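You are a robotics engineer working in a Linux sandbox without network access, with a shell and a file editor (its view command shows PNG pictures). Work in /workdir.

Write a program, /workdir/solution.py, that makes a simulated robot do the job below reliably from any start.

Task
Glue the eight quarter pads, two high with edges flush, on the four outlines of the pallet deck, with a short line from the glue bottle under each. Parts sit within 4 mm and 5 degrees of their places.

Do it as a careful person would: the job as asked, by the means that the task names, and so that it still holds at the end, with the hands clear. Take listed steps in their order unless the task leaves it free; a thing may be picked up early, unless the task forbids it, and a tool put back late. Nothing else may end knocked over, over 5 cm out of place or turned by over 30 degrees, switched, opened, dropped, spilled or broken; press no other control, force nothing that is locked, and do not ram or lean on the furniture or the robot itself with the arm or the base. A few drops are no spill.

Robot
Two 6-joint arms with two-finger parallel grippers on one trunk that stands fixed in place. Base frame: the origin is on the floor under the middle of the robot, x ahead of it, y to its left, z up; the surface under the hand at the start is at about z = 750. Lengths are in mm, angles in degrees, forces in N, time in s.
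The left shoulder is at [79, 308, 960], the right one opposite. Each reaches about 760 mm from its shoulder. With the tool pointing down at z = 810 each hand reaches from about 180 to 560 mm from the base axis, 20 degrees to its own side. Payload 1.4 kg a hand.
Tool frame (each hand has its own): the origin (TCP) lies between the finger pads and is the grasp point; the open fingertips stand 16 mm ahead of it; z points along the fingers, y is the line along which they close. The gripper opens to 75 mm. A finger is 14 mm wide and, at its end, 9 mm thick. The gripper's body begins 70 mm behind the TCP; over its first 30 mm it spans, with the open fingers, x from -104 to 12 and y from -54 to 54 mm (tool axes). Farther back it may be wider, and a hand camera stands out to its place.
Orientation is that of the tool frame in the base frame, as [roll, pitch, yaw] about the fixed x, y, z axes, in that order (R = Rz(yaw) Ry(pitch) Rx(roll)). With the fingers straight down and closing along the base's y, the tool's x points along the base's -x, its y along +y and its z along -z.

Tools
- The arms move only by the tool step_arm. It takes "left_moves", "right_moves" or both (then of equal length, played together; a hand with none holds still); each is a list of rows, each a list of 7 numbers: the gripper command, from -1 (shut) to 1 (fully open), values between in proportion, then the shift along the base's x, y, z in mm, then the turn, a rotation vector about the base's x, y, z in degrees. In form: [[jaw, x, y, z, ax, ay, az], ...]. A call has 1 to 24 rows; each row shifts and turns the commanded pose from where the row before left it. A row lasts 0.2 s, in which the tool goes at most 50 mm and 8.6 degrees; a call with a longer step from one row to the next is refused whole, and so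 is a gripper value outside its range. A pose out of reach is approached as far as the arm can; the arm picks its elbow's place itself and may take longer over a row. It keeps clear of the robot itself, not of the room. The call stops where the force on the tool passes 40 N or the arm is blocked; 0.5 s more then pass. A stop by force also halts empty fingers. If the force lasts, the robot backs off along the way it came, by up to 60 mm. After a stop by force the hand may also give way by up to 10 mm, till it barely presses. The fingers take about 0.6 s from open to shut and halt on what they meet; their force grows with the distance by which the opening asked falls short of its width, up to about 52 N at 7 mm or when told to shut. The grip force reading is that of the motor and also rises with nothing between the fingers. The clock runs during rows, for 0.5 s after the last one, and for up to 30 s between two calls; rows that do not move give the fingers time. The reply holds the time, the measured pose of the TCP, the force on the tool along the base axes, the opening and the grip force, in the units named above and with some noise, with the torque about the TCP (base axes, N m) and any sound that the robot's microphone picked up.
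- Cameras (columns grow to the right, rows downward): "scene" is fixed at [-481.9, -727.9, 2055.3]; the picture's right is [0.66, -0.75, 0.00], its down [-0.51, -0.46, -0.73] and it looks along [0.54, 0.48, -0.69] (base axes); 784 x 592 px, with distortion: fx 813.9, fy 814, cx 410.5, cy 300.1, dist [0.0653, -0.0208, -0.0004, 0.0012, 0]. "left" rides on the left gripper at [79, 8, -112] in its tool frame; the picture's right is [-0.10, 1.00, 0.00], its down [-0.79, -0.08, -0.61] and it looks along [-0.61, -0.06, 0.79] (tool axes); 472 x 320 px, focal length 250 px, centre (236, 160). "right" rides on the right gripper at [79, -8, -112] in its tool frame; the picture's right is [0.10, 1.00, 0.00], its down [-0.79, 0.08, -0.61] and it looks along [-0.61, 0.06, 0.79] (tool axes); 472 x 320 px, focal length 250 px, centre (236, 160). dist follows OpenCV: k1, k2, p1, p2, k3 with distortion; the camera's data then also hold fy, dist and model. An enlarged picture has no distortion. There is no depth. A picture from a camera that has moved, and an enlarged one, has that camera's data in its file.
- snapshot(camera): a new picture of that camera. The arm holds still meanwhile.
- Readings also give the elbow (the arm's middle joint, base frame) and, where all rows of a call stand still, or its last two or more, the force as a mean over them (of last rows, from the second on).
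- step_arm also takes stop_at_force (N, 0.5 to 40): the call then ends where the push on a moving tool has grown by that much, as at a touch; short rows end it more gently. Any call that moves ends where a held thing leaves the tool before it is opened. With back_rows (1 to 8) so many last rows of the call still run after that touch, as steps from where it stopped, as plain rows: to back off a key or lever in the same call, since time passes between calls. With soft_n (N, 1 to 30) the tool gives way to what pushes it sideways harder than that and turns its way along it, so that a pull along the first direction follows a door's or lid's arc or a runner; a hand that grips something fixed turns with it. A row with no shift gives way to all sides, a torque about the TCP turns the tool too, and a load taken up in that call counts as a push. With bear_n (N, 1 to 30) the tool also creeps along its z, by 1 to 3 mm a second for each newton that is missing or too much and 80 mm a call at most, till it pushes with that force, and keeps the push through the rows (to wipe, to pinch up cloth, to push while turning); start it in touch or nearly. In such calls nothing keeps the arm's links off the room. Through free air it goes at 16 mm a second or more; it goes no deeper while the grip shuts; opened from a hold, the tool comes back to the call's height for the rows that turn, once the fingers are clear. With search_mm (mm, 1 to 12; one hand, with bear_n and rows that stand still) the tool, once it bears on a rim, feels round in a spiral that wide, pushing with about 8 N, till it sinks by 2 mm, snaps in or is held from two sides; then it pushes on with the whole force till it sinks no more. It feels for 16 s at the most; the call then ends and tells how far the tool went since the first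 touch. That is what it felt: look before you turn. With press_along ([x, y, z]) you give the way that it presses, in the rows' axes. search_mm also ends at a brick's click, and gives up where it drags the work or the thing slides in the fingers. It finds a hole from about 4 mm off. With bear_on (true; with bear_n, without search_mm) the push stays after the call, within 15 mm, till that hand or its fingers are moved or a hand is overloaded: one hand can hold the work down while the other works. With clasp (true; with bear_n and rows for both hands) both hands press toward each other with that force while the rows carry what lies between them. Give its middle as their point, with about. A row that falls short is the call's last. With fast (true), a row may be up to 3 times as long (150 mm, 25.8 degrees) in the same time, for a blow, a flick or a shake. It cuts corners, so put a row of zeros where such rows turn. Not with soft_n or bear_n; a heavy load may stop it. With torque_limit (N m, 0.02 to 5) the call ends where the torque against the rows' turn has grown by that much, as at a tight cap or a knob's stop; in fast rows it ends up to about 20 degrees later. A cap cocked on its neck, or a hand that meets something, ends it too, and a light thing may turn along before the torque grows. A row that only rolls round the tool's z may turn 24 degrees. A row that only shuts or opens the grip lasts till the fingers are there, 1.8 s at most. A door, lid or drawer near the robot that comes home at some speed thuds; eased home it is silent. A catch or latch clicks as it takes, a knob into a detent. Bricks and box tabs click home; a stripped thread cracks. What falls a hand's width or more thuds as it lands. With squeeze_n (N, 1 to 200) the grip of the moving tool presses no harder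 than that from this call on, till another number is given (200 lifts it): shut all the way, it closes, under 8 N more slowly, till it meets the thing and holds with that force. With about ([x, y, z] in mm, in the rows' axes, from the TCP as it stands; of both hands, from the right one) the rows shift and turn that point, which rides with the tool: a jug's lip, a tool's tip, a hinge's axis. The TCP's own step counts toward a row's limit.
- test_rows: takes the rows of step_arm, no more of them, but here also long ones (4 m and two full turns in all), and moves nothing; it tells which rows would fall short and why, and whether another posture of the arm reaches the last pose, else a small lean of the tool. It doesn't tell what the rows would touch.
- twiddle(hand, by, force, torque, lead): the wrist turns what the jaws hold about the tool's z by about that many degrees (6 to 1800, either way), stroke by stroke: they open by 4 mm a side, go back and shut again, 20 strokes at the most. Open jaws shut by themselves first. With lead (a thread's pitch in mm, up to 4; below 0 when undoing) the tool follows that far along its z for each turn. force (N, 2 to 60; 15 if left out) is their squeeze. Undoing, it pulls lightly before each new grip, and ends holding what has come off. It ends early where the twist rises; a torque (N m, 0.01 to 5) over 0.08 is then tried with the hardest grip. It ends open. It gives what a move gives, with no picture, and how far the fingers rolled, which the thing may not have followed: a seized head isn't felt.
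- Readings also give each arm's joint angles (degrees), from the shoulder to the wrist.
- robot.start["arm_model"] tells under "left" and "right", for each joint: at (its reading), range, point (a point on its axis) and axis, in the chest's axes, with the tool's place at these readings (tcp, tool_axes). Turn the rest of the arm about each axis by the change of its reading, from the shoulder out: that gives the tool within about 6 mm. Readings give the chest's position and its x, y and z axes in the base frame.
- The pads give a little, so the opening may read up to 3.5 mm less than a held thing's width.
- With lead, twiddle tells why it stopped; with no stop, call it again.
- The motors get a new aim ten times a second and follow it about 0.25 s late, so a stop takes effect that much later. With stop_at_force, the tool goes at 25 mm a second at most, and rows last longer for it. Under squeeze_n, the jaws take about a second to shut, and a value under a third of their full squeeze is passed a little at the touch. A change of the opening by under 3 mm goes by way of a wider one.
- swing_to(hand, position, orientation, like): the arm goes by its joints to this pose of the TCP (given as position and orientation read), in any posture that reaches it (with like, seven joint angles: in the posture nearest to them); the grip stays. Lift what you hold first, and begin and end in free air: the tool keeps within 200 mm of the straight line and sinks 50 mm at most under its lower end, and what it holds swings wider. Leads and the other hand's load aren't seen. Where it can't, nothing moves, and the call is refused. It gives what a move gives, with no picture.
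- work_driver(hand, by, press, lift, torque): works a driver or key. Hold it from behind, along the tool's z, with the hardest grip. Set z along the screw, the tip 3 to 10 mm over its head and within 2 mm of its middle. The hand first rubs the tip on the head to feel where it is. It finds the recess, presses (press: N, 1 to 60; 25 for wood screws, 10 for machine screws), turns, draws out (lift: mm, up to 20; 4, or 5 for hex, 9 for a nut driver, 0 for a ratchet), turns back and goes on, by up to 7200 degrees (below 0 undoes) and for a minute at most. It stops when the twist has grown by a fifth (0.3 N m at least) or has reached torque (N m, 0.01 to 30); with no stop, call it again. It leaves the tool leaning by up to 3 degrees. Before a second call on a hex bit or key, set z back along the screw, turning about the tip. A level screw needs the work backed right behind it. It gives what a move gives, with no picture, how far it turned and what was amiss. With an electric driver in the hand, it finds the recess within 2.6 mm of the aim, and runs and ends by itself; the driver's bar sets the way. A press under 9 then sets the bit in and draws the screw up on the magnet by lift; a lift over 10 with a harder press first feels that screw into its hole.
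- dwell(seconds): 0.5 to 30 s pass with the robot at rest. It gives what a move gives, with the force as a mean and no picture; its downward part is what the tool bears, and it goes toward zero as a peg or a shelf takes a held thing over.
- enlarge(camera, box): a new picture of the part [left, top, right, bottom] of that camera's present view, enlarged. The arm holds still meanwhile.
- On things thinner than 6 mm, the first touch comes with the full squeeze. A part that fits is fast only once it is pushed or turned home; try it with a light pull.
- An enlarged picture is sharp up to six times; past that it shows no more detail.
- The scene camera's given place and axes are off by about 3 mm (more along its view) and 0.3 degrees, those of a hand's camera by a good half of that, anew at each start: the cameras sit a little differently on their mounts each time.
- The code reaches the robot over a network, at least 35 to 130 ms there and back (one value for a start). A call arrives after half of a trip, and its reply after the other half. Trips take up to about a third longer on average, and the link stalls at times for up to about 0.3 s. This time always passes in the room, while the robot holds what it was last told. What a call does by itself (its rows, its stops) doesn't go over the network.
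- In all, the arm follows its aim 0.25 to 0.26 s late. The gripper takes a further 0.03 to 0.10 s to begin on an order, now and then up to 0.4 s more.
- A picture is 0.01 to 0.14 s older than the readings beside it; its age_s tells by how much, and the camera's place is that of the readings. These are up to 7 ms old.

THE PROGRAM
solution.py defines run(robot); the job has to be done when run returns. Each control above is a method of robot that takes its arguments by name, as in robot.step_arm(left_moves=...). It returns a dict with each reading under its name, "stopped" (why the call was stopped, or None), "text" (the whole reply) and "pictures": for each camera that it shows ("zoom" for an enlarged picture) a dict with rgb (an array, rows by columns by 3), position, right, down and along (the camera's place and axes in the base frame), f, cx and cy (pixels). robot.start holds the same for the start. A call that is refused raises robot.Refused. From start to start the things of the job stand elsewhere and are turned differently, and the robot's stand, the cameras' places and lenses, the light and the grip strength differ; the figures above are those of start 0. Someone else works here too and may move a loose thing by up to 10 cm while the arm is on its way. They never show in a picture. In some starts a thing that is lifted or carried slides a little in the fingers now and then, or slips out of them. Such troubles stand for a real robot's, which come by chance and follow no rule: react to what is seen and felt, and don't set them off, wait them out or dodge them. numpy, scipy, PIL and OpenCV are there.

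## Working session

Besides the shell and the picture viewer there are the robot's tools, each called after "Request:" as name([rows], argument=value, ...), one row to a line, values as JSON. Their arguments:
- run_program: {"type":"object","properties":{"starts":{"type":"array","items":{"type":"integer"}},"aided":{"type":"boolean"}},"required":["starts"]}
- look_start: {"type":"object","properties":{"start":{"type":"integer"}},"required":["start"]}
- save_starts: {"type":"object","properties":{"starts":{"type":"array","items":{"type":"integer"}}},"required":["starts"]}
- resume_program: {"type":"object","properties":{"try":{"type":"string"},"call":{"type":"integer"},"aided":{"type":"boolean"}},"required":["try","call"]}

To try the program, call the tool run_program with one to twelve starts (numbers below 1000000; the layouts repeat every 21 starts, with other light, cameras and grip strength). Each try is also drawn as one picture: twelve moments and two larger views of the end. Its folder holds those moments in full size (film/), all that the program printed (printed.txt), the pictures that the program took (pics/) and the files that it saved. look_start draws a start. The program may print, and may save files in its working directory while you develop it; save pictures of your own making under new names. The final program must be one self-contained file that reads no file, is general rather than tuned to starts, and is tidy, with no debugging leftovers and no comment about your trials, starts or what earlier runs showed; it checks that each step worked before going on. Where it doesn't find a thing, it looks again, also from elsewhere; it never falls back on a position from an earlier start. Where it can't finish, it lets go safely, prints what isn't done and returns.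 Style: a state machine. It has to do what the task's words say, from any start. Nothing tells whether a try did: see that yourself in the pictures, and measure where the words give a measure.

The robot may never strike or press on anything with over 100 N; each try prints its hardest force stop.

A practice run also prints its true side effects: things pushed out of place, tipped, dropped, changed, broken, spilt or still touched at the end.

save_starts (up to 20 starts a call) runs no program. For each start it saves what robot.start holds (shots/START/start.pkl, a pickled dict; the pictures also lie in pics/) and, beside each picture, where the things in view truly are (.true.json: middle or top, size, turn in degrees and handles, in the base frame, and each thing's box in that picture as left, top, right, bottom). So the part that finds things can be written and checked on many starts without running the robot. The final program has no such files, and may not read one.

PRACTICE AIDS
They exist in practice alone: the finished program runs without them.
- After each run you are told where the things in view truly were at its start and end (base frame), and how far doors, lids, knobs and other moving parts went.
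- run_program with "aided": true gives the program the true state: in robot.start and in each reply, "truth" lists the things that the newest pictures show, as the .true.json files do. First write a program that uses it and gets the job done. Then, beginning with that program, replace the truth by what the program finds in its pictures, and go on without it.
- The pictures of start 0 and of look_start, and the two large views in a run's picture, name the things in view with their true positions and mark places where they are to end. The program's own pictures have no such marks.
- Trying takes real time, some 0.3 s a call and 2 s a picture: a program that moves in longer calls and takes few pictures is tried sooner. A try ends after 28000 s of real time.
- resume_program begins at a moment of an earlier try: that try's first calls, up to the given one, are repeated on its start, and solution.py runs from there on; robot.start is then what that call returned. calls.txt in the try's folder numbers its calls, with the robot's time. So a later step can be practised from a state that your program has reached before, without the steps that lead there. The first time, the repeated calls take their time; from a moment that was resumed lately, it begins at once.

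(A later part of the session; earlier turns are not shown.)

```bash
cd /workdir; cat src/20_vision.py
```

```text
# ---------------------------------------------------------------------------------------- vision

# Points on the edges of a model, with the way along each edge, the way out, and what it looks like.
Edges = namedtuple("Edges", "points along outward respond")
Fit = namedtuple("Fit", "pose shown found information")


def camera_pose(picture):
    pose = shift(*picture["position"])
    pose[:3, :3] = np.array([picture["right"], picture["down"], picture["along"]]).T
    return pose


def shape_of(solid):
    """Points all over the box round a solid."""
    return apply(solid.pose, combinations(*[np.linspace(-1, 1, 7)] * 3).T * (solid.half + [solid.radius, solid.radius, 0]))


class View:
    """A picture, the pose of its camera, and the part of it that the robot's own hand leaves free."""

    def __init__(self, picture, camera, hand_parts=()):
        self.rgb = np.asarray(picture["rgb"], np.float32)
        self.camera, self.eye = camera, camera[:3, 3]
        self.focal = np.array([picture["f"], picture.get("fy", picture["f"])])
        self.centre = np.array([picture["cx"], picture["cy"]]) - 0.5
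        self.dist = picture.get("dist", np.zeros(5))
        self.frame = np.zeros(self.rgb.shape[:2], np.uint8)
        self.frame[3:-3, 3:-3] = 1
        self.free = self.without(hand_parts, self.frame)

    def pixels(self, points):
        local = (points - self.eye) @ self.camera[:3, :3]
        ray = np.clip(local[..., :2] / np.maximum(local[..., 2:], 1.0), -3, 3)
        u, v = ray[..., 0], ray[..., 1]
        k1, k2, p1, p2, k3 = self.dist
        r = np.minimum(u * u + v * v, 0.6)
        gain = 1 + r * (k1 + r * (k2 + r * k3))
        bent = np.stack([u * gain + 2 * p1 * u * v + p2 * (r + 2 * u * u),
                         v * gain + 2 * p2 * u * v + p1 * (r + 2 * v * v)], -1)
        return bent * self.focal + self.centre

    def without(self, shapes, mask=None):
        """The free part of the picture, less these convex shapes (each a set of points)."""
        mask = (self.free if mask is None else mask).copy()
        for shape in shapes:
            ahead = shape[(shape - self.eye) @ self.camera[:3, 2] > 0]
            if len(ahead):
                outline = cv2.convexHull(np.round(self.pixels(ahead)).astype(np.int32))
                cv2.fillConvexPoly(mask, outline, 0)
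                cv2.polylines(mask, [outline], True, 0, 5)
        return mask

    def sample(self, image, pixels):
        grid = pixels.reshape(-1, pixels.shape[-2], 2).astype(np.float32)
        return cv2.remap(image, grid, None, cv2.INTER_LINEAR).reshape(pixels.shape[:-1] + image.shape[2:])

    def shows(self, points, mask=None):
        return self.sample(self.free if mask is None else mask, self.pixels(points)) > 0

    def cardboard(self):
        """From -1 to 1 for each pixel: how much it looks like a lit cardboard top."""
        rgb = cv2.GaussianBlur(self.rgb, (0, 0), 0.8)
        amount = orange(rgb)
        tinted = amount > 0.35 * rgb[..., 0] + 5
        bright = np.percentile(amount[tinted], 92) if tinted.any() else 255.0
        return (np.clip((amount / bright - 0.35) * 5, 0, 1) * tinted * 2 - 1).astype(np.float32)


def orange(rgb):
    return rgb[..., 0] - rgb[..., 2]


# Each of the next four rates every place along colour profiles that cross an edge outwards
# (two samples a pixel); zero means "not here".

def printed_line(profiles):
    level = np.log(profiles[..., 0] + 5)
    dip = np.minimum(level[:, :-12], level[:, 12:]) - level[:, 6:-6]
    tinted = orange(profiles) > 0.3 * profiles[..., 0] + 5
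    return dip * (dip > 0.03) * tinted[:, :-12] * tinted[:, 12:]


def cardboard_edge(profiles):
    amount = orange(profiles)
    inside = amount[:, 3:-9]
    drop = inside - amount[:, 9:-3]
    sharp = (drop > 0.13 * inside + 3) & (amount[:, :-12] > 0.55 * amount.max(1, keepdims=True))
    sharp &= amount[:, :-12] > 0.3 * profiles[:, :-12, 0] + 5
    passed = np.cumsum((np.cumsum(sharp, 1) > 0) & ~sharp, 1) > 0
    return drop * (sharp & ~passed)


def faint_edge(profiles):
    level = np.log(profiles + 8)
    step = norm(level[:, 8:-4] - level[:, 4:-8], axis=-1)
    return np.sqrt(step) * (step > 0.05)


def label_edge(profiles):
    level = profiles.mean(-1)
    rise = level[:, 9:-3] - level[:, 3:-9]
    return rise * (rise > 0.2 * level[:, 3:-9] + 4) / (level[:, :-12] + 30)


def measure(view, pose, edges, reach):
    """For the edges found within `reach` pixels: how far off they lie, and how a twist moves them."""
    at = view.pixels(apply(pose, edges.points))
    along = view.pixels(apply(pose, edges.points + 0.1 * edges.along)) - at
    along /= norm(along, axis=1, keepdims=True) + 1e-9
    across = along[:, ::-1] * [1, -1]
    out = view.pixels(apply(pose, edges.points + 0.1 * edges.outward)) - at
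    across *= np.sign((across * out).sum(1, keepdims=True))
    steps = np.arange(-reach - 3, reach + 3.1, 0.5)
    grid = at[:, None] + steps[:, None] * across[:, None]
    profiles = sum(view.sample(view.rgb, grid + k * along[:, None]) for k in (-1.5, 0, 1.5)) / 3
    response = edges.respond(cv2.GaussianBlur(profiles, (7, 1), 1.2))
    steps = steps[6:-6]
    peak = (response * np.exp(-0.5 * (steps / reach) ** 2)).argmax(1)
    near = response * (np.abs(np.arange(len(steps)) - peak[:, None]) <= 4)
    weight = np.maximum(near - 0.5 * near.max(1, keepdims=True), 0)
    found = (weight.sum(1) > 0) & (peak > 0) & (peak < len(steps) - 1)
    offset = (weight * steps).sum(1) / (weight.sum(1) + 1e-9)
    moved = view.pixels(apply(pose @ twist(np.eye(6) * 0.01), edges.points))
    slope = ((moved - at) * across).sum(-1).T / 0.01
    return offset[found], slope[found]


def track(view, pose, model, spread, reaches=(8, 5, 3, 2.5)):
    """Fit a model to the picture. `model(pose)` lists its edges in view; `spread` is the doubt
    about the given pose, for the shift along and the turn about its own axes."""
    prior = np.diag(1 / (np.asarray(spread, float) + 1e-4) ** 2)
    state = np.zeros(6)
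    for reach in reaches:
        now = pose @ twist(state)
        groups = [edges for edges in model(now) if len(edges.points)]
        if not groups:
            return Fit(pose, 0, 0, prior)
        offset, slope = (np.concatenate(part) for part in zip(*[measure(view, now, e, reach) for e in groups]))
        step, scale = np.zeros(6), float(reach)
        for _ in range(6):
            weight = 1 / (1 + ((offset - slope @ step) / scale) ** 2) ** 2
            information = slope.T @ (slope * weight[:, None]) + prior
            step = np.linalg.solve(information, slope.T @ (offset * weight) - prior @ state)
            scale = max(0.7 * scale, reach / 3)
        state += step
    found = int((np.abs(offset - slope @ step) < 1.0).sum())
    return Fit(pose @ twist(state), sum(len(edges.points) for edges in groups), found, information)


def flat_edges(view, pose, points, normals, respond, mask):
    keep = view.shows(apply(pose, points), mask)
    return Edges(points[keep], np.cross([0, 0, 1.0], normals[keep]), normals[keep], respond)


def outline_edges(view, frame, place, mask=None):
    """The printed outline round `place`, which is given in `frame`."""
    points, normals = rim(OUTLINE, 4.0, 3.0)
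    return flat_edges(view, frame, apply(place, points), normals @ place[:3, :3].T, printed_line, mask)


def top_edges(view, frame, pad=np.eye(4), mask=None):
    """The edges of the top of a pad, whose pose is given in `frame`."""
    points, normals = rim(PAD, 4.0, 3.0)
    return flat_edges(view, frame, apply(pad @ shift(z=PAD[Z]), points), normals @ pad[:3, :3].T, cardboard_edge, mask)


def by_contrast(view, frame, edges):
    """Split the edges of a top into strong ones, over a side face in view, and those that may be faint."""
    points, along, outward, _ = edges
    towards = apply(inv(frame), [view.eye]) - points
    strong = (towards * outward).sum(1) > 0.12 * norm(towards, axis=1)
    return [Edges(points[part], along[part], outward[part], respond)
            for part, respond in ((strong, cardboard_edge), (~strong, faint_edge))]


def rectangles(view, evidence, plane, area, half, cell, least):
    """Rectangles in an area of a level plane that the evidence (an image, -1 to 1) fills, best first."""
    xs, ys = (np.arange(low - 60, high + 60, cell) for low, high in area)
    points = apply(plane, np.stack(np.broadcast_arrays(xs, ys[:, None], 0.0), -1))
    steep = view.eye[Z] - plane[Z, 3] > 0.25 * norm(points - view.eye, axis=-1)
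    plan = (view.sample(evidence, view.pixels(points)) * steep).astype(np.float32)
    size = int(norm(half[:2]) / cell) + 5
    u, v = np.meshgrid(*[np.arange(-size, size + 1) * cell] * 2)
    angles = np.arange(0, 180, 10.0)
    scores = []
    for angle in np.radians(angles):
        beyond = np.maximum(np.abs(u * np.cos(angle) + v * np.sin(angle)) - half[X],
                            np.abs(v * np.cos(angle) - u * np.sin(angle)) - half[Y])
        inside, round_it = beyond < 0, (beyond > 0.5 * cell) & (beyond < 3 * cell)
        pattern = inside / inside.sum() - 0.6 * round_it / round_it.sum()
        scores.append(cv2.filter2D(plan, -1, pattern.astype(np.float32), borderType=cv2.BORDER_CONSTANT))
    best, which = np.max(scores, 0), np.argmax(scores, 0)
    found = []
    while best.max() > least and len(found) < 14:
        row, col = np.unravel_index(best.argmax(), best.shape)
        found.append(plane @ flat(xs[col], ys[row], 0.0, angles[which[row, col]]))
        best[np.hypot(xs - xs[col], ys[:, None] - ys[row]) < 1.7 * half[Y]] = -1
    return found


def fit_deck(view, guess):
    """The bare deck near a rough guess, by its four outlines; None if they aren't there."""
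    def model(pose):
        return [outline_edges(view, pose, shift(x, y)) for x, y in OUTLINES]

    starts = [guess @ shift(x, y) for x, y in ((0, 0), (12, 0), (-12, 0), (0, 12), (0, -12))]
    fits = [track(view, start, model, (30, 30, 20, 4, 4, 6), (12, 12, 8, 5, 3, 2.5)) for start in starts]
    fit = max(fits, key=lambda fit: fit.found)
    return fit if fit.found > max(110, 0.5 * fit.shown) else None


def deck_candidates(view):
    """Large cardboard rectangles within the robot's reach, with their y axes away from it."""
    found = rectangles(view, view.cardboard() * view.free, shift(z=DECK_TOP), ((0, 750), (-750, 750)), DECK + 8, 7.0, 0.3)
    found = [pose for pose in found if norm(pose[:2, 3]) < 720][:3]
    return [pose if pose[:2, 1] @ pose[:2, 3] > 0 else pose @ turn(Z, 180.0) for pose in found]


def fit_pad(view, guess, spread=(15, 15, 2, 0.3, 0.3, 15), reaches=(8, 5, 3, 2.5), mask=None):
    """A loose pad near a guess; None unless most of its top's edges are found."""
    fit = track(view, guess, lambda pose: [top_edges(view, pose, mask=mask)], spread, reaches)
    if fit.found < max(42, 0.7 * fit.shown):
        return None
    points, normals = rim(PAD, 10.0, 6.0)
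    towards = apply(inv(fit.pose), [view.eye]) - points
    facing = (towards * normals).sum(1) > 0.2 * norm(towards, axis=1)
    top = view.sample(view.rgb, view.pixels(apply(fit.pose, points - 8 * normals + [0, 0, PAD[Z]])))[:, 0]
    sides = view.sample(view.rgb, view.pixels(apply(fit.pose, points)))[facing, 0]
    return fit if len(sides) == 0 or np.median(sides) < 0.75 * np.median(top) else None


def fit_held_pad(view, guess):
    """The pad between the fingers, where it should be or else slid some way."""
    def model(pose):
        return by_contrast(view, pose, top_edges(view, pose))

    fits = [track(view, guess, model, (2, 3, 1.5, 1, 1.5, 1.5), (10, 6, 4, 2.5, 2))]
    if fits[0].found < 0.9 * fits[0].shown:
        slides = product((0, -6, 6), (0, -8), (0, -10, 10))
        fits += [track(view, guess @ twist([x, 0, z, 0, pitch, 0]), model, (6, 3, 6, 1, 8, 1.5), (20, 12, 6, 4, 2.5, 2))
                 for x, z, pitch in slides]
    fit = max(fits, key=lambda fit: fit.found - 0.5 * fit.shown + 2 * (fit is fits[0]))
    return fit if fit.found >= max(22, 0.65 * fit.shown) else None


def pad_has_slid(view, pose, tolerance):
    """Whether the near end of a held pad is farther than so many pixels from where it was."""
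    edges = by_contrast(view, pose, top_edges(view, pose))[0]
    if len(edges.points) < 6:
        return False
    offsets, _ = measure(view, pose, edges, tolerance + 4)
    return (np.abs(offsets) < tolerance).sum() < 0.5 * len(edges.points)


def glue_on(view, surface):
    """For each millimetre along a pad's place, how many across it are white."""
    x, y = np.meshgrid(np.arange(-45.0, 46), np.arange(-22.0, 23))
    colour = view.sample(view.rgb, view.pixels(apply(surface, np.stack([x, y, 0 * x + 1], -1))))
    blue = colour[..., 2] / (colour[..., 0] + 1)
    return ((blue > np.median(blue) + 0.2) & (colour[..., 2] > 1.25 * np.median(colour[..., 2]))).sum(0)


def bottle_edges(view, pose, mask=None):
    """The edges of the bottle's black band: its two ends and its two sides."""
    eye = apply(inv(pose), [view.eye])[0]
    edge_on = np.degrees(np.arccos(BOTTLE_RADIUS / max(norm(eye[:2]), BOTTLE_RADIUS)))
    angles = np.linspace(-0.75, 0.75, 13) * edge_on
    heights = np.linspace(LABEL[0] + 3, LABEL[1] - 3, 10)
    places = [(angle, z, end) for z, end in zip(LABEL, (-1, 1)) for angle in angles]
    places += [(sign * edge_on, z, 0) for sign in (-1, 1) for z in heights]
    angle, z, end = np.array(places).T
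    frames = flat(0.0, 0.0, z, heading(eye) + angle) @ shift(BOTTLE_RADIUS)
    radial, around, up, points = np.moveaxis(frames[:, :3], -1, 0)
    keep = view.shows(apply(pose, points), mask)
    along, outward = np.where(end[:, None], around, up), np.where(end[:, None], end[:, None] * up, radial)
    return [Edges(points[keep], along[keep], outward[keep], label_edge)]


def fit_bottle(view, guess, spread=(15, 15, 1.5, 0.3, 0.3, 0), reaches=(8, 5, 3, 2.5), share=0.75):
    fit = track(view, guess, lambda pose: bottle_edges(view, pose), spread, reaches)
    return fit if fit.found >= max(16, share * fit.shown) else None


def fit_held_bottle(view, guess):
    """The bottle between the fingers, where it should be or else slid some way."""
    pivot = shift(z=LABEL[1] - 20)

    def model(pose):
        return [edges._replace(points=edges.points - pivot[:3, 3]) for edges in bottle_edges(view, pose @ inv(pivot))]

    pitch_axis = inv(guess)[:3, :3] @ view.tool[:3, Y]
    fits = []
    for z, pitch in product((0, -8, -16, -24, -32, 8), (0, -12, 12)):
        start = guess @ pivot @ twist([0, 0, z, *pitch * pitch_axis])
        fits.append(track(view, start, model, (4, 2, 4, 1.5, 5, 0), (12, 8, 5, 3, 2.5)))
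        if fits[0].found >= max(22, 0.92 * fits[0].shown):
            break
    fit = max(fits, key=lambda fit: fit.found - 0.6 * fit.shown)
    return fit._replace(pose=fit.pose @ inv(pivot)) if fit.found >= max(16, 0.75 * fit.shown) else None


def find_bottle(view, deck):
    """The bottle, upright in its holder, anywhere on the bench; None if the picture doesn't show it."""
    x, y = combinations(*[np.arange(*span, 4.0) for span in BENCH])
    tips = apply(deck, np.c_[x, y, 0 * x + HOLDER_FLOOR - DECK_TOP])
    caps = (tips + [0, 0, BOTTLE_LENGTH]).reshape(len(np.unique(x)), -1, 3)
    colour = view.sample(view.rgb, view.pixels(caps)).reshape(-1, 3)
    tips = tips[view.shows(caps).ravel() & (colour.min(1) > 0.7 * colour.max(1)) & (colour.min(1) > 110)]
    if not len(tips):
        return None
    frames = flat(*tips.T, heading(view.eye - tips))

    def level(heights):
        z, angle = combinations(heights, np.radians([-50, -17, 17, 50]))
        points = apply(frames, np.c_[BOTTLE_RADIUS * np.cos(angle), BOTTLE_RADIUS * np.sin(angle), z])
        return np.percentile(view.sample(view.rgb, view.pixels(points)).mean(-1), 40, axis=1)

    band = np.maximum(level([LABEL[0] + 5, LABEL[0] + 9]), level([LABEL[1] - 5, LABEL[1] - 9]))
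    score = np.minimum(level([LABEL[0] - 6]), level([LABEL[1] + 6])) / (band + 15)
    for _ in range(3):
        tip = tips[score.argmax()]
        fit = fit_bottle(view, shift(*tip)) if score.max() > 1.3 else None
        if fit and fit.shown > 35:
            return fit
        score[norm(tips - tip, axis=1) < 25] = 0
    return None


def find_pads(view, deck, hidden=()):
    """The pads that lie flat on the bench, as far as the picture shows them beside the hidden shapes."""
    mask = view.without(hidden)
    evidence = view.cardboard() * view.without([shape_of(Solid(deck, DECK + [10, 12, -7]))], mask)
    found = []
    for top in rectangles(view, evidence, levelled(deck, TABLE + 2 * PAD[Z]), BENCH, PAD, 4.0, 0.65):
        fit = fit_pad(view, raised(top, -PAD[Z]), mask=mask)
        if fit and all(apart(fit.pose, other) > 45 for other in found):
            found.append(fit.pose)
    return found
```

```bash
cd /workdir; cat src/30_arm.py
```

```text
# ------------------------------------------------------------------------------------------ arms

OPEN = 75.0
Load = namedtuple("Load", "balls weight middle")     # in the tool frame
Sighting = namedtuple("Sighting", "arm reading rising deck doubt")   # the deck in the camera's frame


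class Arm:
    """One arm. The poses given to it and by it are true ones, as far as it is calibrated."""

    # Its errors: the joints' zeros, their sag and their play, the camera's mount, the arm's stand.
    USUAL = np.r_[[0] * 6, 0, 0.04, 0, 0.1, 0.2, 0, 0.12, [0.05] * 5, [0] * 12]
    DOUBT = np.r_[1.0, 1.0, 1.0, 2.5, 1.5, 2.5, 0.01, 0.04, 0.04, 0.3, 0.3, 0.01, [0.05] * 6,
                  [2.0] * 3, [0.2] * 3, 4.0, 4.0, 2.0, 0.6, 0.6, 0.01]

    def __init__(self, robot, hand):
        self.robot, self.hand = robot, hand
        self.side = 1 if hand == "left" else -1
        self.motors = self.chain = Chain(self.side)
        self.errors = self.USUAL.copy()
        self.reply = robot.start
        self.aim = self.read_pose()
        self.mount = inv(self.aim) @ camera_pose(robot.start["pictures"][hand])
        self.lead = np.zeros(6)              # what the joints' aims need beyond their friction
        self.rising = np.zeros(6, int)       # the way each joint went last
        self.jaw = OPEN
        self.load = None
        self.rest = self.motors.stand @ turn(Z, 60.0 * self.side) @ shift(250.0, 0.0, 60.0) @ pointing(20.0)

    # -- readings

    def read_pose(self):
        pose = shift(*self.reply[f"{self.hand}_position"])
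        pose[:3, :3] = Rotation.from_euler("xyz", self.reply[f"{self.hand}_orientation"], degrees=True).as_matrix()
        return pose

    def deviation(self, reading, rising, errors):
        """What to add to the motors' readings to get the true joint angles."""
        return errors[:6] + errors[6:12] * self.motors.weight_moments(reading) - errors[12:18] * (2 * rising - 1)

    def tool_and_camera(self, reading, rising, errors):
        tool = Chain(self.side, errors[24:]).forward(reading + self.deviation(reading, rising, errors))
        return tool, tool @ self.mount @ twist(errors[18:24])

    @property
    def q(self):
        reading = self.motors.inverse(self.read_pose())
        return reading + self.deviation(reading, self.rising, self.errors)

    @property
    def pose(self):
        return self.chain.forward(self.q)

    @property
    def limits(self):
        return JOINT_RANGE + self.errors[:6]

    @property
    def opening(self):
        return self.reply[f"{self.hand}_gripper_width"]

    def look(self):
        picture = self.robot.snapshot(camera=self.hand)["pictures"][self.hand]
        reading = self.motors.inverse(camera_pose(picture) @ inv(self.mount))
        tool, camera = self.tool_and_camera(reading, self.rising, self.errors)
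        body = shape_of(block(np.eye(4), (-104, 12), (-54, 54), (-100, -70)))
        parts = [apply(tool, part) for part in (finger(-1, self.opening), finger(1, self.opening), body)]
        view = View(picture, camera, parts + [shape_of(SHELF)])
        view.reading, view.tool = reading, tool
        return view

    def effort(self, poses, opening, solids, load=None):
        """A cost for each pose that grows near the joints' limits and the solids; inf where it can't be."""
        q = self.chain.inverse(poses)
        margin = np.minimum(q - self.limits[0], self.limits[1] - q).min(-1)
        cost = np.full(margin.shape, np.inf)
        within = margin > 3
        if within.any():
            room = self.chain.clearance(q[within], opening, solids, load)
            strain = 30 * np.exp(-margin[within] / 7) + 40 * np.exp((JOINT_RANGE[0, 2] - q[within, 2]) / 12)
            cost[within] = np.where(room > 0, 25 * np.exp(-np.abs(room) / 5) + strain, np.inf)
        return cost

    # -- motion

    def send(self, steps, **options):
        """Play the steps; long ones are split into rows."""
        rows = []
        for step in steps:
            parts = int(max(norm(step[:3]) / 49, norm(step[3:]) / 8.4)) + 1
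            rows += [[2 * self.jaw / OPEN - 1, *(step / parts).tolist()]] * parts
        while rows:
            try:
                self.reply = self.robot.step_arm(**{f"{self.hand}_moves": rows[:24]}, **options)
            except self.robot.Refused as refusal:
                raise Trouble(f"a move was refused: {refusal}") from None
            if self.reply["stopped"]:
                self.aim = self.read_pose()
                raise Trouble(f"the {self.hand} arm was stopped: {self.reply['stopped']}")
            short = re.search(r"out of reach.*?row (\d+).*?short by ([\d.]+) mm and ([\d.]+)", self.reply["text"])
            played = int(short[1]) if short else 24      # a row that falls short is a call's last
            for row in rows[:played]:
                turned = twist([0, 0, 0, *row[4:]]) @ self.aim
                turned[:3, 3] = self.aim[:3, 3] + row[1:4]
                self.aim = turned
            if short and (float(short[2]) > 12 or float(short[3]) > 8):
                raise Trouble(f"a pose is out of the {self.hand} arm's reach")
            rows = rows[played:]

    def aim_at(self, angles):
        """Take the motors' aims through these joint angles, and give the arm time to get there."""
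        poses = np.concatenate([self.aim[None], self.motors.forward(np.clip(angles, *JOINT_RANGE))])
        self.send(np.vstack([step_between(poses[:-1], poses[1:]), np.zeros((1, 6))]))

    def paced(self, path, speed):
        """Joint angles along a path, one set for each row: `speed` mm a row, eased at both ends."""
        poses = self.chain.forward(path)
        steps = step_between(poses[:-1], poses[1:])
        turns = np.maximum(norm(steps[:, 3:], axis=1), np.abs(np.diff(path, axis=0)).max(1))
        cost = np.maximum(norm(steps[:, :3], axis=1) / speed, turns / min(7.5, speed / 4))
        gone = np.r_[0, np.cumsum(cost + 1e-9)]
        rows = np.arange(int(gone[-1]) + (3 if gone[-1] > 1 else 2))
        shares = np.cumsum(np.minimum(1, np.minimum((rows + 1) / 1.8, (len(rows) - rows) / 2.8)))
        return np.stack([np.interp(shares / shares[-1] * gone[-1], gone, joint) for joint in path.T], -1)

    def follow(self, path, speed, push=None, at=(0, 0, 0)):
        """Go along a path of joint angles, with the aims led ahead by what friction and load take.
        `push` is the force to exert at the point `at` of the tool frame, where the move touches."""
        rows, last = self.paced(path, speed), self.q
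        rising = []
        for q in rows:
            moves = np.abs(q - last) > 0.03
            self.rising = np.where(moves, q > last, self.rising)
            last = np.where(moves, q, last)
            rising.append(self.rising)
        rising = np.array(rising)
        aims = rows - self.deviation(rows - self.errors[:6], rising, self.errors) + (2 * rising - 1) * JOINT_FRICTION
        if self.load:
            aims += self.chain.give(rows, (0, 0, self.load.weight), self.load.middle)
        if push is not None:
            aims += self.chain.give(rows, push, at)
        self.aim_at(aims + self.lead)
        if push is None:
            self.lead = np.clip(self.lead + 0.7 * np.clip(rows[-1] - self.q, -0.8, 0.8), -1.6, 1.6)

    def line(self, *goals, speed=20.0, **contact):
        """Move the tool straight to one pose after the other."""
        shares = np.linspace(0, 1, 16)[:, None]
        poses = [a @ twist(shares * untwist(inv(a) @ b)) for a, b in zip((self.pose, *goals), goals)]
        self.follow(np.clip(self.chain.inverse(np.concatenate(poses)), *self.limits), speed, **contact)

    def settle(self, goal, within):
        """Make up for what the last move fell short of its goal."""
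        for _ in range(3):
            if norm(step_between(self.pose, goal)[:3]) > within:
                self.line(goal, speed=8.0)

    def above(self, goal, height):
        """The pose from which the shoulder alone lowers the tool to the goal."""
        q = self.chain.inverse(goal)
        q[1] -= np.degrees(height / (norm(goal[:2, 3] - self.chain.stand[:2, 3]) - 20))
        return self.chain.forward(q)

    def touch_down(self, goal, force):
        """From just above: trim the wrist, then lower by the shoulder alone. A joint that is to
        stand still has its aim put in the middle of its friction, so that it doesn't creep."""
        joints, needs = np.eye(6)[[1, 3, 4, 5]], [X, Y, Z, 5]
        slack = (2 * self.rising - 1) * JOINT_FRICTION

        def nudge(turns, share, steps=1):
            nonlocal slack
            taken_up = np.where(turns * slack > 0, slack, share * np.sign(turns) * JOINT_FRICTION)
            start = self.motors.inverse(self.aim) + taken_up - slack
            self.aim_at(start + np.linspace(1 / steps, 1, steps)[:, None] * turns)
            self.rising, slack = np.where(turns, turns > 0, self.rising), taken_up

        nudge(np.zeros(6), 0.0)
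        for attempt in range(9):
            effects = step_between(self.pose[None], self.chain.forward(self.q + 0.01 * joints))[:, needs] / 0.01
            turns = np.linalg.solve(effects.T, step_between(self.pose, goal)[needs])
            if norm(turns[1:] @ effects[1:]) < 0.5 + 0.08 * attempt or attempt == 8:
                break
            turns[np.abs(turns) < [0, 0.08, 0.12, 0.45]] = 0
            nudge(0.75 * turns[1:] @ joints[1:] + min(turns[0] - 0.6, 0.0) * joints[0], 0.7)
        press = self.chain.give(self.q[None], (0, 0, -force), (0, 0, 0))[0, 1]
        nudge((turns[0] + press + 0.2) * joints[0], 1.0, 5)

    def travel(self, goal, solids, speed=45.0):
        """Go to a pose by the lowest way that clears the solids."""
        start, end = self.q, np.clip(self.chain.inverse(goal), *self.limits)
        u = np.linspace(0, 1, 61)
        across = self.chain.forward(start + np.clip((u[:, None] - 0.12) / 0.76, 0, 1) * (end - start))
        arch = np.clip(np.minimum(u, 1 - u) / 0.22, 0, 1)
        least_lack, way = np.inf, None
        for height in (0, 25, 50, 80, 120, 170, 230):
            path = np.clip(self.chain.inverse(raised(across, height * arch)), *self.limits)
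            room = self.chain.clearance(path, max(self.jaw, self.opening), solids, self.load and self.load.balls)
            lack = (np.minimum(14, np.minimum(room[0] + 80 * u, room[-1] + 80 * (1 - u)) - 1) - room).max()
            if lack < least_lack - 1:
                least_lack, way = lack, path
            if lack <= 0:
                break
        if least_lack > 12:
            raise Trouble(f"no free way for the {self.hand} arm")
        self.follow(way, speed)
        if np.abs(self.q - way[-1]).max() > 2.5:
            self.line(goal)

    def grip(self, opening, squeeze=25.0):
        self.jaw = opening
        self.send(np.zeros((2, 6)), squeeze_n=squeeze)

    def wait(self, seconds):
        self.reply = self.robot.dwell(seconds=float(np.clip(seconds, 0.5, 30)))


def calibrate(arms, sightings, deck):
    """Fit the arms' errors and the deck's pose to sightings of the deck; returns that pose."""
    arms = [arm for arm in arms if any(sighting.arm is arm for sighting in sightings)]
    floor = np.diag([0.5, 0.5, 0.4, 0.08, 0.08, 0.08]) ** 2

    def unpack(x):
        return deck @ flat(x[0], x[1], 0.0, x[2]), x[3:].reshape(len(arms), -1)

    def residuals(x):
        pose, scores = unpack(x)
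        parts = [x[3:]]
        for arm, score in zip(arms, scores):
            readings, rising, seen, doubt = map(np.array, zip(*[s[1:] for s in sightings if s.arm is arm]))
            _, cameras = arm.tool_and_camera(readings, rising, Arm.USUAL + score * Arm.DOUBT)
            error = untwist(inv(cameras @ seen) @ pose)
            error = np.linalg.solve(np.linalg.cholesky(doubt + floor), error[..., None]).ravel()
            parts.append(error / (1 + (error / 6) ** 2) ** 0.25)
        return np.concatenate(parts)

    start = np.r_[0, 0, 0, np.ravel([(arm.errors - Arm.USUAL) / Arm.DOUBT for arm in arms])]
    deck, scores = unpack(least_squares(residuals, start, ftol=1e-4).x)
    for arm, score in zip(arms, scores):
        arm.errors = Arm.USUAL + score * Arm.DOUBT
        arm.chain = Chain(arm.side, arm.errors[24:])
    return deck
```

```bash
cd /workdir; cat src/40_plan.py
```

```text
# ------------------------------------------------------------------------------- the bench, plans

PAD_OPENING = 68.0
PICK_HOVER, LAY_HOVER, BOTTLE_HOVER, GLUE_HOVER = 55.0, 45.0, 75.0, 22.0
BOTTLE_STANDOFF = 60.0
CAREFUL = 24.0           # an effort up to which a pick is a sure thing
BOTTLE_GRIP = 110.0      # the height of the grip above the bottle's tip
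LINE = 56.0              # the length of a line of glue

# Ways to hold a pad, as the tool's pose in the pad's frame.
GRIP_TILT, GRIP_BACK = combinations((0, -10, -20, 10, 20, 28, 35, 42), (0, -20, 12, 24, 34))
GRIPS = shift(-GRIP_BACK, 0.0, 6.0) @ pointing(GRIP_TILT)
GRIP_COST = 0.3 * np.abs(GRIP_TILT) + 0.012 * GRIP_TILT ** 2 + 0.015 * GRIP_BACK ** 2 + 20 * (GRIP_BACK < 0)
LAY_GRIPS = np.flatnonzero((GRIP_TILT <= 35) & (GRIP_BACK <= 24))     # the others only bring it nearer

# Where a fingertip can draw a pad along: at its sides (with their normals) or, pressing, on its top.
PULL_POINTS = np.array([*[(x, y * PAD[Y], 0, y) for x in (-36, -15, 0, 15, 36) for y in (-1, 1)],
                        *[(x * PAD[X], 0, x, 0) for x in (-1, 1)],
                        *[(x, y, 0, 0) for x in (-34, -12, 12, 34) for y in (-16, 0, 16)]])
DRAG = 0.55              # the share of a pressing fingertip's way that the pad follows
ENDS = turn(Z, np.array([0.0, 180.0]))     # a pad can be taken from either end

PAD_BALLS = np.array([(x, y, 0, 15) for x in (-38, -13, 13, 38) for y in (-14, 14)], float)
BOTTLE_BALLS = np.array([(0, 0, 9, 9), (0, 0, 24, 16), *[(0, 0, z, 23) for z in (45, 65, 85, 105, 125)]], float)


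@dataclass(eq=False)
class Loose:
    """A pad on the bench."""
    pose: np.ndarray
    seen_from: float     # the distance at which its pose was measured
    hits: int = 1
    failures: int = 0


@dataclass(eq=False)
class Spot:
    """An outline and what stands on it; poses are in the deck's frame."""
    place: np.ndarray
    pads: list
    glued_at: float = -np.inf
    drawn_at: float = None
    strokes: int = 0
    white: float = 0.0   # the area of glue seen on it

    def surface(self, layer=None):
        return raised(self.place, 2 * PAD[Z] * (len(self.pads) if layer is None else layer))


# A pad's move: `grip` is the tool in the pad's frame; it goes to `spot`, or else to `goal` on the bench.
Move = namedtuple("Move", "cost arm pad start grip goal spot")
Pull = namedtuple("Pull", "cost arm pad start end force result")
Gluing = namedtuple("Gluing", "cost arm grip take strokes")      # strokes: spot, start, end


def overlap(pad, other):
    return distance(apply(pad, [(-24, 0, 0), (0, 0, 0), (24, 0, 0)]), [Solid(other, PAD)]).min() < 12


def towed(pad, points, ways, step, count):
    """The poses that a pad passes, when it is drawn by these points of it along these ways."""
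    x, y = points.T
    poses = [np.tile(pad, (len(points), 1, 1))]
    for _ in range(count):
        u, v = step * np.einsum("nij,ni->jn", poses[-1][:, :2, :2], ways)
        spin = (x * v - y * u) / (32.0 ** 2 + x * x + y * y)
        poses.append(poses[-1] @ flat(u + spin * y, v - spin * x, 0.0, np.degrees(spin)))
    return np.array(poses)


def nearer_end(pad, like):
    """A pad's pose, taken from the end that makes it most like another."""
    return pad @ ENDS[int(pad[:3, X] @ like[:3, X] < 0)]


def ground(top):
    return block(np.eye(4), (-1000, 1500), (-1500, 1500), (0, top))


def held(balls, pose, weight, middle):
    return Load(np.c_[apply(pose, balls[:, :3]), balls[:, 3]], weight, apply(pose, [middle])[0])


def grip_efforts(arm, pads, grips, hover, solids):
    """The effort for each pad pose, end and grip, at the pad and above it."""
    tools = pads[..., None, None, :, :] @ ENDS[:, None] @ grips
    return np.maximum(*[arm.effort(raised(tools, height), PAD_OPENING, solids) for height in (0.0, hover)])


class Bench:
    """What is known of the things, and the plans that follow from it."""

    def __init__(self, deck, arms):
        self.deck, self.arms = deck, arms
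        self.frame = levelled(deck, TABLE)
        self.spots = [Spot(shift(x, y), []) for x, y in OUTLINES]
        self.loose = []
        self.bottle = None
        self.card_end = 55.0
        self.daring = CAREFUL     # the most effort that a pick may take

    # -- what stands in the way

    def surroundings(self):
        """The robot's shelf and what lines the work top: racks left, stock right, the card behind."""
        far = [x for x, y, _ in apply(inv(self.frame), [pad.pose[:3, 3] for pad in self.sure_pads()] or np.zeros((0, 3)))
               if x > -50 and y > 250]
        self.card_end = min([self.card_end, *[x - 90 for x in far]])
        return [SHELF,
                block(self.frame, (-1000, -435), (-130, 150), (0, 110)),
                block(self.frame, (-1000, -450), (105, 200), (0, 138)),
                block(self.frame, (485, 1200), (-60, 700), (0, 180)),
                block(self.frame @ shift(y=266.0) @ turn(X, -20.0), (-1000, self.card_end), (0, 200), (0, 290))]

    def jig(self):
        return Solid(raised(self.deck, -15.0), np.array([160.0, 114.0, 13.0]))

    def stacks(self, layers=0, but=None):
        heights = [(spot, max(len(spot.pads), layers)) for spot in self.spots if spot is not but]
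        return [Solid(raised(self.deck @ spot.place, n * PAD[Z]), PAD * [1, 1, n]) for spot, n in heights if n]

    def holder(self, with_bottle=True):
        if self.bottle is None:
            return []
        solids = [column(self.bottle, 30, TABLE, HOLDER_RIM), Solid(levelled(self.bottle, TABLE), np.array([0, 0, 8.0]), 46)]
        return solids + [column(self.bottle, BOTTLE_RADIUS, TABLE, HOLDER_FLOOR + BOTTLE_LENGTH)] * with_bottle

    def solids(self, but=None, layers=0, with_bottle=True):
        return (self.surroundings() + self.holder(with_bottle) + self.stacks(layers, but)
                + [Solid(pad.pose, PAD) for pad in self.loose if pad is not but])

    def airways(self, with_bottle=True):
        """The solids for a journey, which keeps above the loose pads wherever they may lie."""
        top = HOLDER_FLOOR + BOTTLE_LENGTH if self.bottle is None else TABLE + 2 * PAD[Z] + 5
        return self.surroundings() + self.holder(with_bottle) + self.stacks() + [ground(top)]

    # -- where the pads are

    def note(self, view, hidden=()):
        """Bring the loose pads up to date with a picture."""
        hidden = [*hidden, *[shape_of(solid) for solid in self.stacks() + self.holder()[2:]]]
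        fresh = [pose for pose in find_pads(view, self.deck, hidden) if self.on_top(pose, 0.0)]
        mask, cardboard = view.without(hidden), view.cardboard()
        for pad in list(self.loose):
            span = norm(pad.pose[:3, 3] - view.eye) ** 2 / (view.eye[Z] - TABLE)
            match = [k for k, pose in enumerate(fresh) if overlap(pose, pad.pose)]
            top = apply(pad.pose, np.c_[combinations((-38, 0, 38), (-16, 16)).T, [PAD[Z]] * 6])
            if match:
                pose = fresh.pop(match[0])
                pad.hits += 1
                if span < pad.seen_from or span < 500:
                    pad.pose, pad.seen_from = pose, span
            elif span < 900 and view.shows(top, mask).all() and view.sample(cardboard, view.pixels(top)).mean() < 0:
                self.loose.remove(pad)
        self.loose += [Loose(pose, norm(pose[:3, 3] - view.eye) ** 2 / (view.eye[Z] - TABLE)) for pose in fresh]

    def sight(self, view, spot, deck, hidden=()):
        """The deck near a guess, as a picture shows it round a spot: by its edges, its outlines and
        the pads laid so far. None if the picture is at odds with that."""
        def model(frame):
            groups = by_contrast(view, frame, flat_edges(view, frame, apply(local, points), normals, None, masks[0]))
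            for other in self.spots:
                groups.append(outline_edges(view, frame, local @ other.place, masks[0]))
                if other.pads:
                    edges = top_edges(view, frame, local @ other.pads[-1], masks[len(other.pads)])
                    groups.append(by_contrast(view, frame, edges)[0])
            return groups

        local, (points, normals) = inv(spot.place), rim(DECK, 5.0, 5.0)
        masks = [self.clear_above(view, layer, hidden) for layer in range(3)]
        fit = track(view, deck @ spot.place, model, (2.0, 2.0, 1.2, 0.25, 0.25, 0.4), (8, 5, 3, 2, 2))
        return fit.pose @ local if fit.found >= 0.5 * fit.shown - 5 else None

    def clear_above(self, view, layer, hidden=()):
        """The part of a picture in which nothing stands before so many layers of pads."""
        taller = [Solid(self.deck @ pad, PAD + 0.5) for spot in self.spots for pad in spot.pads[layer:]]
        return view.without([*hidden, *map(shape_of, taller + self.holder()[2:])])

    def on_top(self, poses, margin):
        local = (inv(self.deck) @ poses)[..., :2, 3]
        low, high = np.array(BENCH).T
        return ((local > low + margin) & (local < high - margin)).all(-1)

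    def sure_pads(self):
        return [pad for pad in self.loose if pad.hits > 1 or pad.seen_from < 350]

    def openings(self):
        """The places still to be filled, as spot and layer, the lower layer first."""
        return [(spot, layer) for layer in (0, 1) for spot in self.spots if len(spot.pads) <= layer]

    # -- plans for the pads

    def lay_costs(self, spot, layer):
        """For each arm, end and level grip."""
        pad = raised(self.deck @ spot.surface(layer), PAD[Z])
        solids = self.solids(but=spot, layers=layer + 1)
        return np.array([grip_efforts(arm, pad, GRIPS[LAY_GRIPS], LAY_HOVER, solids) for arm in self.arms]) \
            + GRIP_COST[LAY_GRIPS]

    def pick_costs(self, poses, but, layers, grips=slice(None)):
        """For each arm, pose of the pad, end and grip."""
        solids = self.solids(but=but, layers=layers) + [self.jig()]
        costs = np.array([grip_efforts(arm, poses, GRIPS[grips], PICK_HOVER, solids) for arm in self.arms])
        return np.where(costs < self.daring, costs, np.inf)

    def matches(self):
        """The best moves that take pads straight to the places still to be filled: one list entry
        for each opening, None where no pad is handy."""
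        openings, pads = self.openings(), self.sure_pads()
        picks = {layer: [self.pick_costs(pad.pose, pad, layer + 1, LAY_GRIPS) + 40 * pad.failures for pad in pads]
                 for layer in {layer for _, layer in openings}}
        table = []
        for spot, layer in openings:
            lay = self.lay_costs(spot, layer)
            table.append([])
            for pad, pick in zip(pads, picks[layer]):
                total = pick.min(1) + lay.min(1)
                a, g = np.unravel_index(total.argmin(), total.shape)
                goal = raised(spot.surface(layer), PAD[Z]) @ ENDS[lay[a, :, g].argmin()]
                start = pad.pose @ ENDS[pick[a, :, g].argmin()]
                table[-1].append(Move(total[a, g], self.arms[a], pad, start, GRIPS[LAY_GRIPS[g]], goal, spot))
        costs = [[min(move.cost, 2e4 / (1 + layer)) for move in row] for row, (_, layer) in zip(table, openings)]
        moves = [None] * len(openings)
        for row, col in zip(*linear_sum_assignment(np.reshape(costs, (len(openings), len(pads))))):
            if np.isfinite(table[row][col].cost):
                moves[row] = table[row][col]
        return moves

    def free_places(self, but=None):
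        """Poses on the bench with room for a pad and for the fingers round it."""
        x, y, yaw = combinations(*[np.arange(low + 25, high, 25.0) for low, high in BENCH], (0, 45, 90, 135))
        places = self.deck @ flat(x, y, TABLE + PAD[Z] - DECK_TOP, yaw)
        edge = apply(places, rim(PAD, 25.0)[0] - [0, 0, 10])
        free = distance(edge, self.solids(but=but) + [self.jig()]).min(1) > 24
        return places[free & (apply(inv(self.deck), edge)[..., Y].min(1) > BENCH[Y][0])]

    def fetch(self, pad, spot, layer):
        """The best move of a pad to a place on the bench from which it can be laid on the spot."""
        picks = self.pick_costs(pad.pose, pad, 0) + GRIP_COST + 40 * pad.failures
        if not np.isfinite(picks.min()):
            return None
        places, lays = self.free_places(pad), self.lay_costs(spot, layer).min(1)
        best = np.unique(np.argsort(lays)[:, :3])
        onward = (self.pick_costs(places, pad, layer + 1, LAY_GRIPS[best]).min(2) + lays[:, None, best]).min((0, 2))
        places, onward = places[np.isfinite(onward)], onward[np.isfinite(onward)]
        moves, solids = [], self.solids(but=pad) + [self.jig()]
        for arm, pick in zip(self.arms, picks):
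            for g in np.argsort(pick.min(0))[:6]:
                if np.isfinite(pick[:, g].min()) and len(places):
                    total = grip_efforts(arm, places, GRIPS[[g]], PICK_HOVER, solids)[..., 0] + pick[:, g].min()
                    total += (onward + 0.02 * apart(places, pad.pose))[:, None]
                    k, end = np.unravel_index(total.argmin(), total.shape)
                    start = pad.pose @ ENDS[pick[:, g].argmin()]
                    moves.append(Move(total[k, end], arm, pad, start, GRIPS[g], places[k] @ ENDS[end], None))
        return cheapest(moves)

    def awkwardness(self, poses, pad):
        """How hard a pad would be to pick in each of these poses; where it can't be, how far out it lies."""
        outward = poses[:, :2, 3] - np.array([arm.chain.stand[:2, 3] for arm in self.arms])[:, None]
        reach = norm(outward, axis=-1)
        beyond = (reach - 130 * np.abs((outward * poses[:, :2, X]).sum(-1)) / reach).min(0)
        picks = (self.pick_costs(poses, pad, 0) + 0.3 * GRIP_COST).min((0, 2, 3))
        return np.minimum(picks, 60 + np.maximum(beyond - 470, 0))

    def pull(self, pad):
        """The best way to draw a pad along with the shut fingers, so that it gets easier to pick."""
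        solids = self.solids(but=pad) + [self.jig()]
        k, angle = combinations(range(len(PULL_POINTS)), np.arange(0, 360, 22.5))
        points, normals = np.split(PULL_POINTS[k.astype(int)], 2, 1)
        hooked, local = normals.any(1), turn(Z, angle)[:, :2, X]
        ways = local @ pad.pose[:2, :2].T
        poses, lengths = towed(pad.pose, points, ways, 12.0, 6), 12.0 * np.arange(7)[:, None]
        gaps = distance(apply(poses, rim(PAD, 20.0)[0] - [0, 0, 10]), solids).min(-1)
        facing = np.einsum("snij,nj,ni->sn", poses[..., :2, :2], normals, ways) < -0.75
        ahead = ((PAD[:2] - points * np.sign(local)) / (np.abs(local) + 1e-6)).min(1)
        fine = (gaps >= np.minimum(10, gaps[0] - 1)) & self.on_top(poses, 25.0)
        fine &= np.where(hooked, facing, lengths * (1 / DRAG - 1) < ahead - 24)
        steps, cases = np.nonzero(np.logical_and.accumulate(fine) & (lengths > 0))
        nearer = np.min([apart(poses[steps, cases], arm.chain.stand) - apart(pad.pose, arm.chain.stand) for arm in self.arms], 0)
        keep = (nearer < 5) & ((steps % 2 == 0) | (steps < 4))
        steps, cases = steps[keep], cases[keep]
        gain = self.awkwardness(pad.pose[None], pad) - self.awkwardness(poses[steps, cases], pad) if len(steps) else steps
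        pulls = []
        for n in np.argsort(-gain - 15 * hooked[cases]):
            case, hook = cases[n], hooked[cases[n]]
            if gain[n] < 4 or len(pulls) > 8:
                continue
            lean, tilt, spin = combinations((0, -15, 15), (0, 15, 30, 40, 48, 55), (0, -85, 85, -105, 105))
            standoff = np.outer(14 + 0.003 * tilt ** 2, normals[case])
            tips = apply(pad.pose, np.c_[points[case] + standoff, PAD[Z] + (-3 + 0 * tilt if hook else 0.12 * tilt)])
            stroke = shift(*ways[case] * (12.0 * steps[n] + 6 if hook else 12.0 * steps[n] / DRAG))
            for arm in self.arms:
                outward = heading(tips - arm.chain.stand[:3, 3]) + lean
                start = flat(*tips.T, outward) @ pointing(tilt) @ turn(Z, spin) @ shift(z=-FINGERTIP)
                cost = 0.1 * tilt + 40 * pad.failures - gain[n] - 15 * hook
                cost += np.max([arm.effort(pose, 0.0, solids + [ground(TABLE)])
                                for pose in (start, stroke @ start, raised(start, 30.0))], 0)
                best = cost.argmin()
                if np.isfinite(cost[best]):
                    pulls.append(Pull(cost[best], arm, pad, start[best], stroke @ start[best], 3.0 * (not hook), poses[steps[n], case]))
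        return cheapest(pulls)

    def next_task(self, wet):
        """What to do next, given the spots with wet glue: a Move, a Pull, a Gluing or nothing."""
        for self.daring in (CAREFUL, np.inf):
            moves = dict(zip(self.openings(), self.matches()))
            next_up = {spot: move for (spot, layer), move in moves.items() if layer == len(spot.pads)}
            ready = [next_up[spot] for spot in wet if next_up.get(spot)]
            if ready:
                return ready[0]
            due = {spot: move for spot, move in next_up.items() if not spot.pads} or next_up
            task = self.preparation(due, [move.pad for move in moves.values() if move])
            task = task or self.gluing([spot for spot, move in due.items() if move])
            if task:
                return task
        return None

    def preparation(self, due, promised):
        """A move or a pull that makes a pad handy for one of the due spots (spot: move) that lack one."""
        lacking = [spot for spot, move in due.items() if not move and np.isfinite(self.lay_costs(spot, len(spot.pads)).min())]
        idle = [pad for pad in self.sure_pads() if pad not in promised and pad.failures < 3]
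        for spot in lacking:
            move = cheapest([self.fetch(pad, spot, len(spot.pads)) for pad in idle])
            if move:
                return move
        far = [pad for pad in idle if not np.isfinite(self.pick_costs(pad.pose, pad, 0).min())]
        return cheapest([self.pull(pad) for pad in far]) if lacking else None

    def putting_aside(self, arm, grip):
        """The best place on the bench for the pad that an arm holds."""
        places = self.free_places()
        cost = grip_efforts(arm, places, grip[None], PICK_HOVER, self.solids() + [self.jig()])[..., 0]
        cost += 0.05 * apart(places, arm.pose)[:, None]
        k, end = np.unravel_index(cost.argmin(), cost.shape)
        return cheapest([Move(cost[k, end], arm, None, None, grip, places[k] @ ENDS[end], None)])

    # -- plans for the glue

    def gluing(self, spots):
        """The best way to take the bottle and draw a line on as many of these spots as one grip allows."""
        if self.bottle is None or not spots:
            return None
        headings = turn(Z, np.arange(0, 360, 10.0))
        solids = self.solids(with_bottle=False)
        plans = []
        for arm, tilt in product(self.arms, (30, 40, 50, 60)):
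            grip = shift(z=BOTTLE_GRIP) @ pointing(tilt)

            def best_heading(tips, standoffs=0.0):
                tools = tips[:, None] @ headings @ grip @ shift(z=standoffs)
                twisted = np.abs(arm.chain.inverse(tools[0])[:, 4:] - [90, 0]) @ [0.3, 0.1]
                cost = arm.effort(tools, OPEN, solids).max(0) + twisted
                return cost.min(), headings[cost.argmin()]

            tip = shift(*self.bottle[:3, 3])
            cost, facing = best_heading(raised(tip, np.array([0, BOTTLE_HOVER, 0])), [[0], [0], [-BOTTLE_STANDOFF]])
            strokes = []
            for spot in spots:
                lane = (0, 10, -10)[spot.strokes % 3]
                ends = self.deck @ spot.surface() @ shift(np.array([-LINE, LINE]) / 2, lane)
                ends = shift(*ends[np.argsort(-apart(ends, arm.chain.stand)), :3, 3].T)
                effort, way = best_heading(np.concatenate([ends, raised(ends, GLUE_HOVER)]))
                cost += min(effort, 1000)
                if np.isfinite(effort):
                    strokes.append((spot, *(ends @ way)))
            if strokes:
                plans.append(Gluing(cost + 0.5 * abs(tilt - 42), arm, grip, tip @ facing, strokes))
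        return cheapest(plans)

    # -- places to look from

    def viewpoints(self, arm, target, spans, tilts=(-15, 0, 15, 30)):
        """Tool poses that put a point in the free part of the picture, their joint angles and effort."""
        bearing, tilt, span = combinations(np.arange(0, 360, 15), tilts, spans)
        poses = flat(*target[:3, 3], bearing) @ pointing(tilt) @ shift(0.42 * span - 79, 0.0, 112 - 0.91 * span)
        cost = arm.effort(raised(poses, -15.0), OPEN, self.airways()) + arm.effort(poses, OPEN, self.airways())
        sight = np.linspace(target[:3, 3] + [0, 0, 35], apply(poses, [(79, 0, -112)])[:, 0], 12)
        keep = (cost < 40) & (distance(sight, [SHELF] + self.holder()[2:]).min(0) > 10)
        return poses[keep], arm.chain.inverse(poses[keep]), (cost + 0.1 * span + 0.3 * np.abs(tilt))[keep]


def cheapest(plans):
    return min((plan for plan in plans if plan and np.isfinite(plan.cost)), key=lambda plan: plan.cost, default=None)
```

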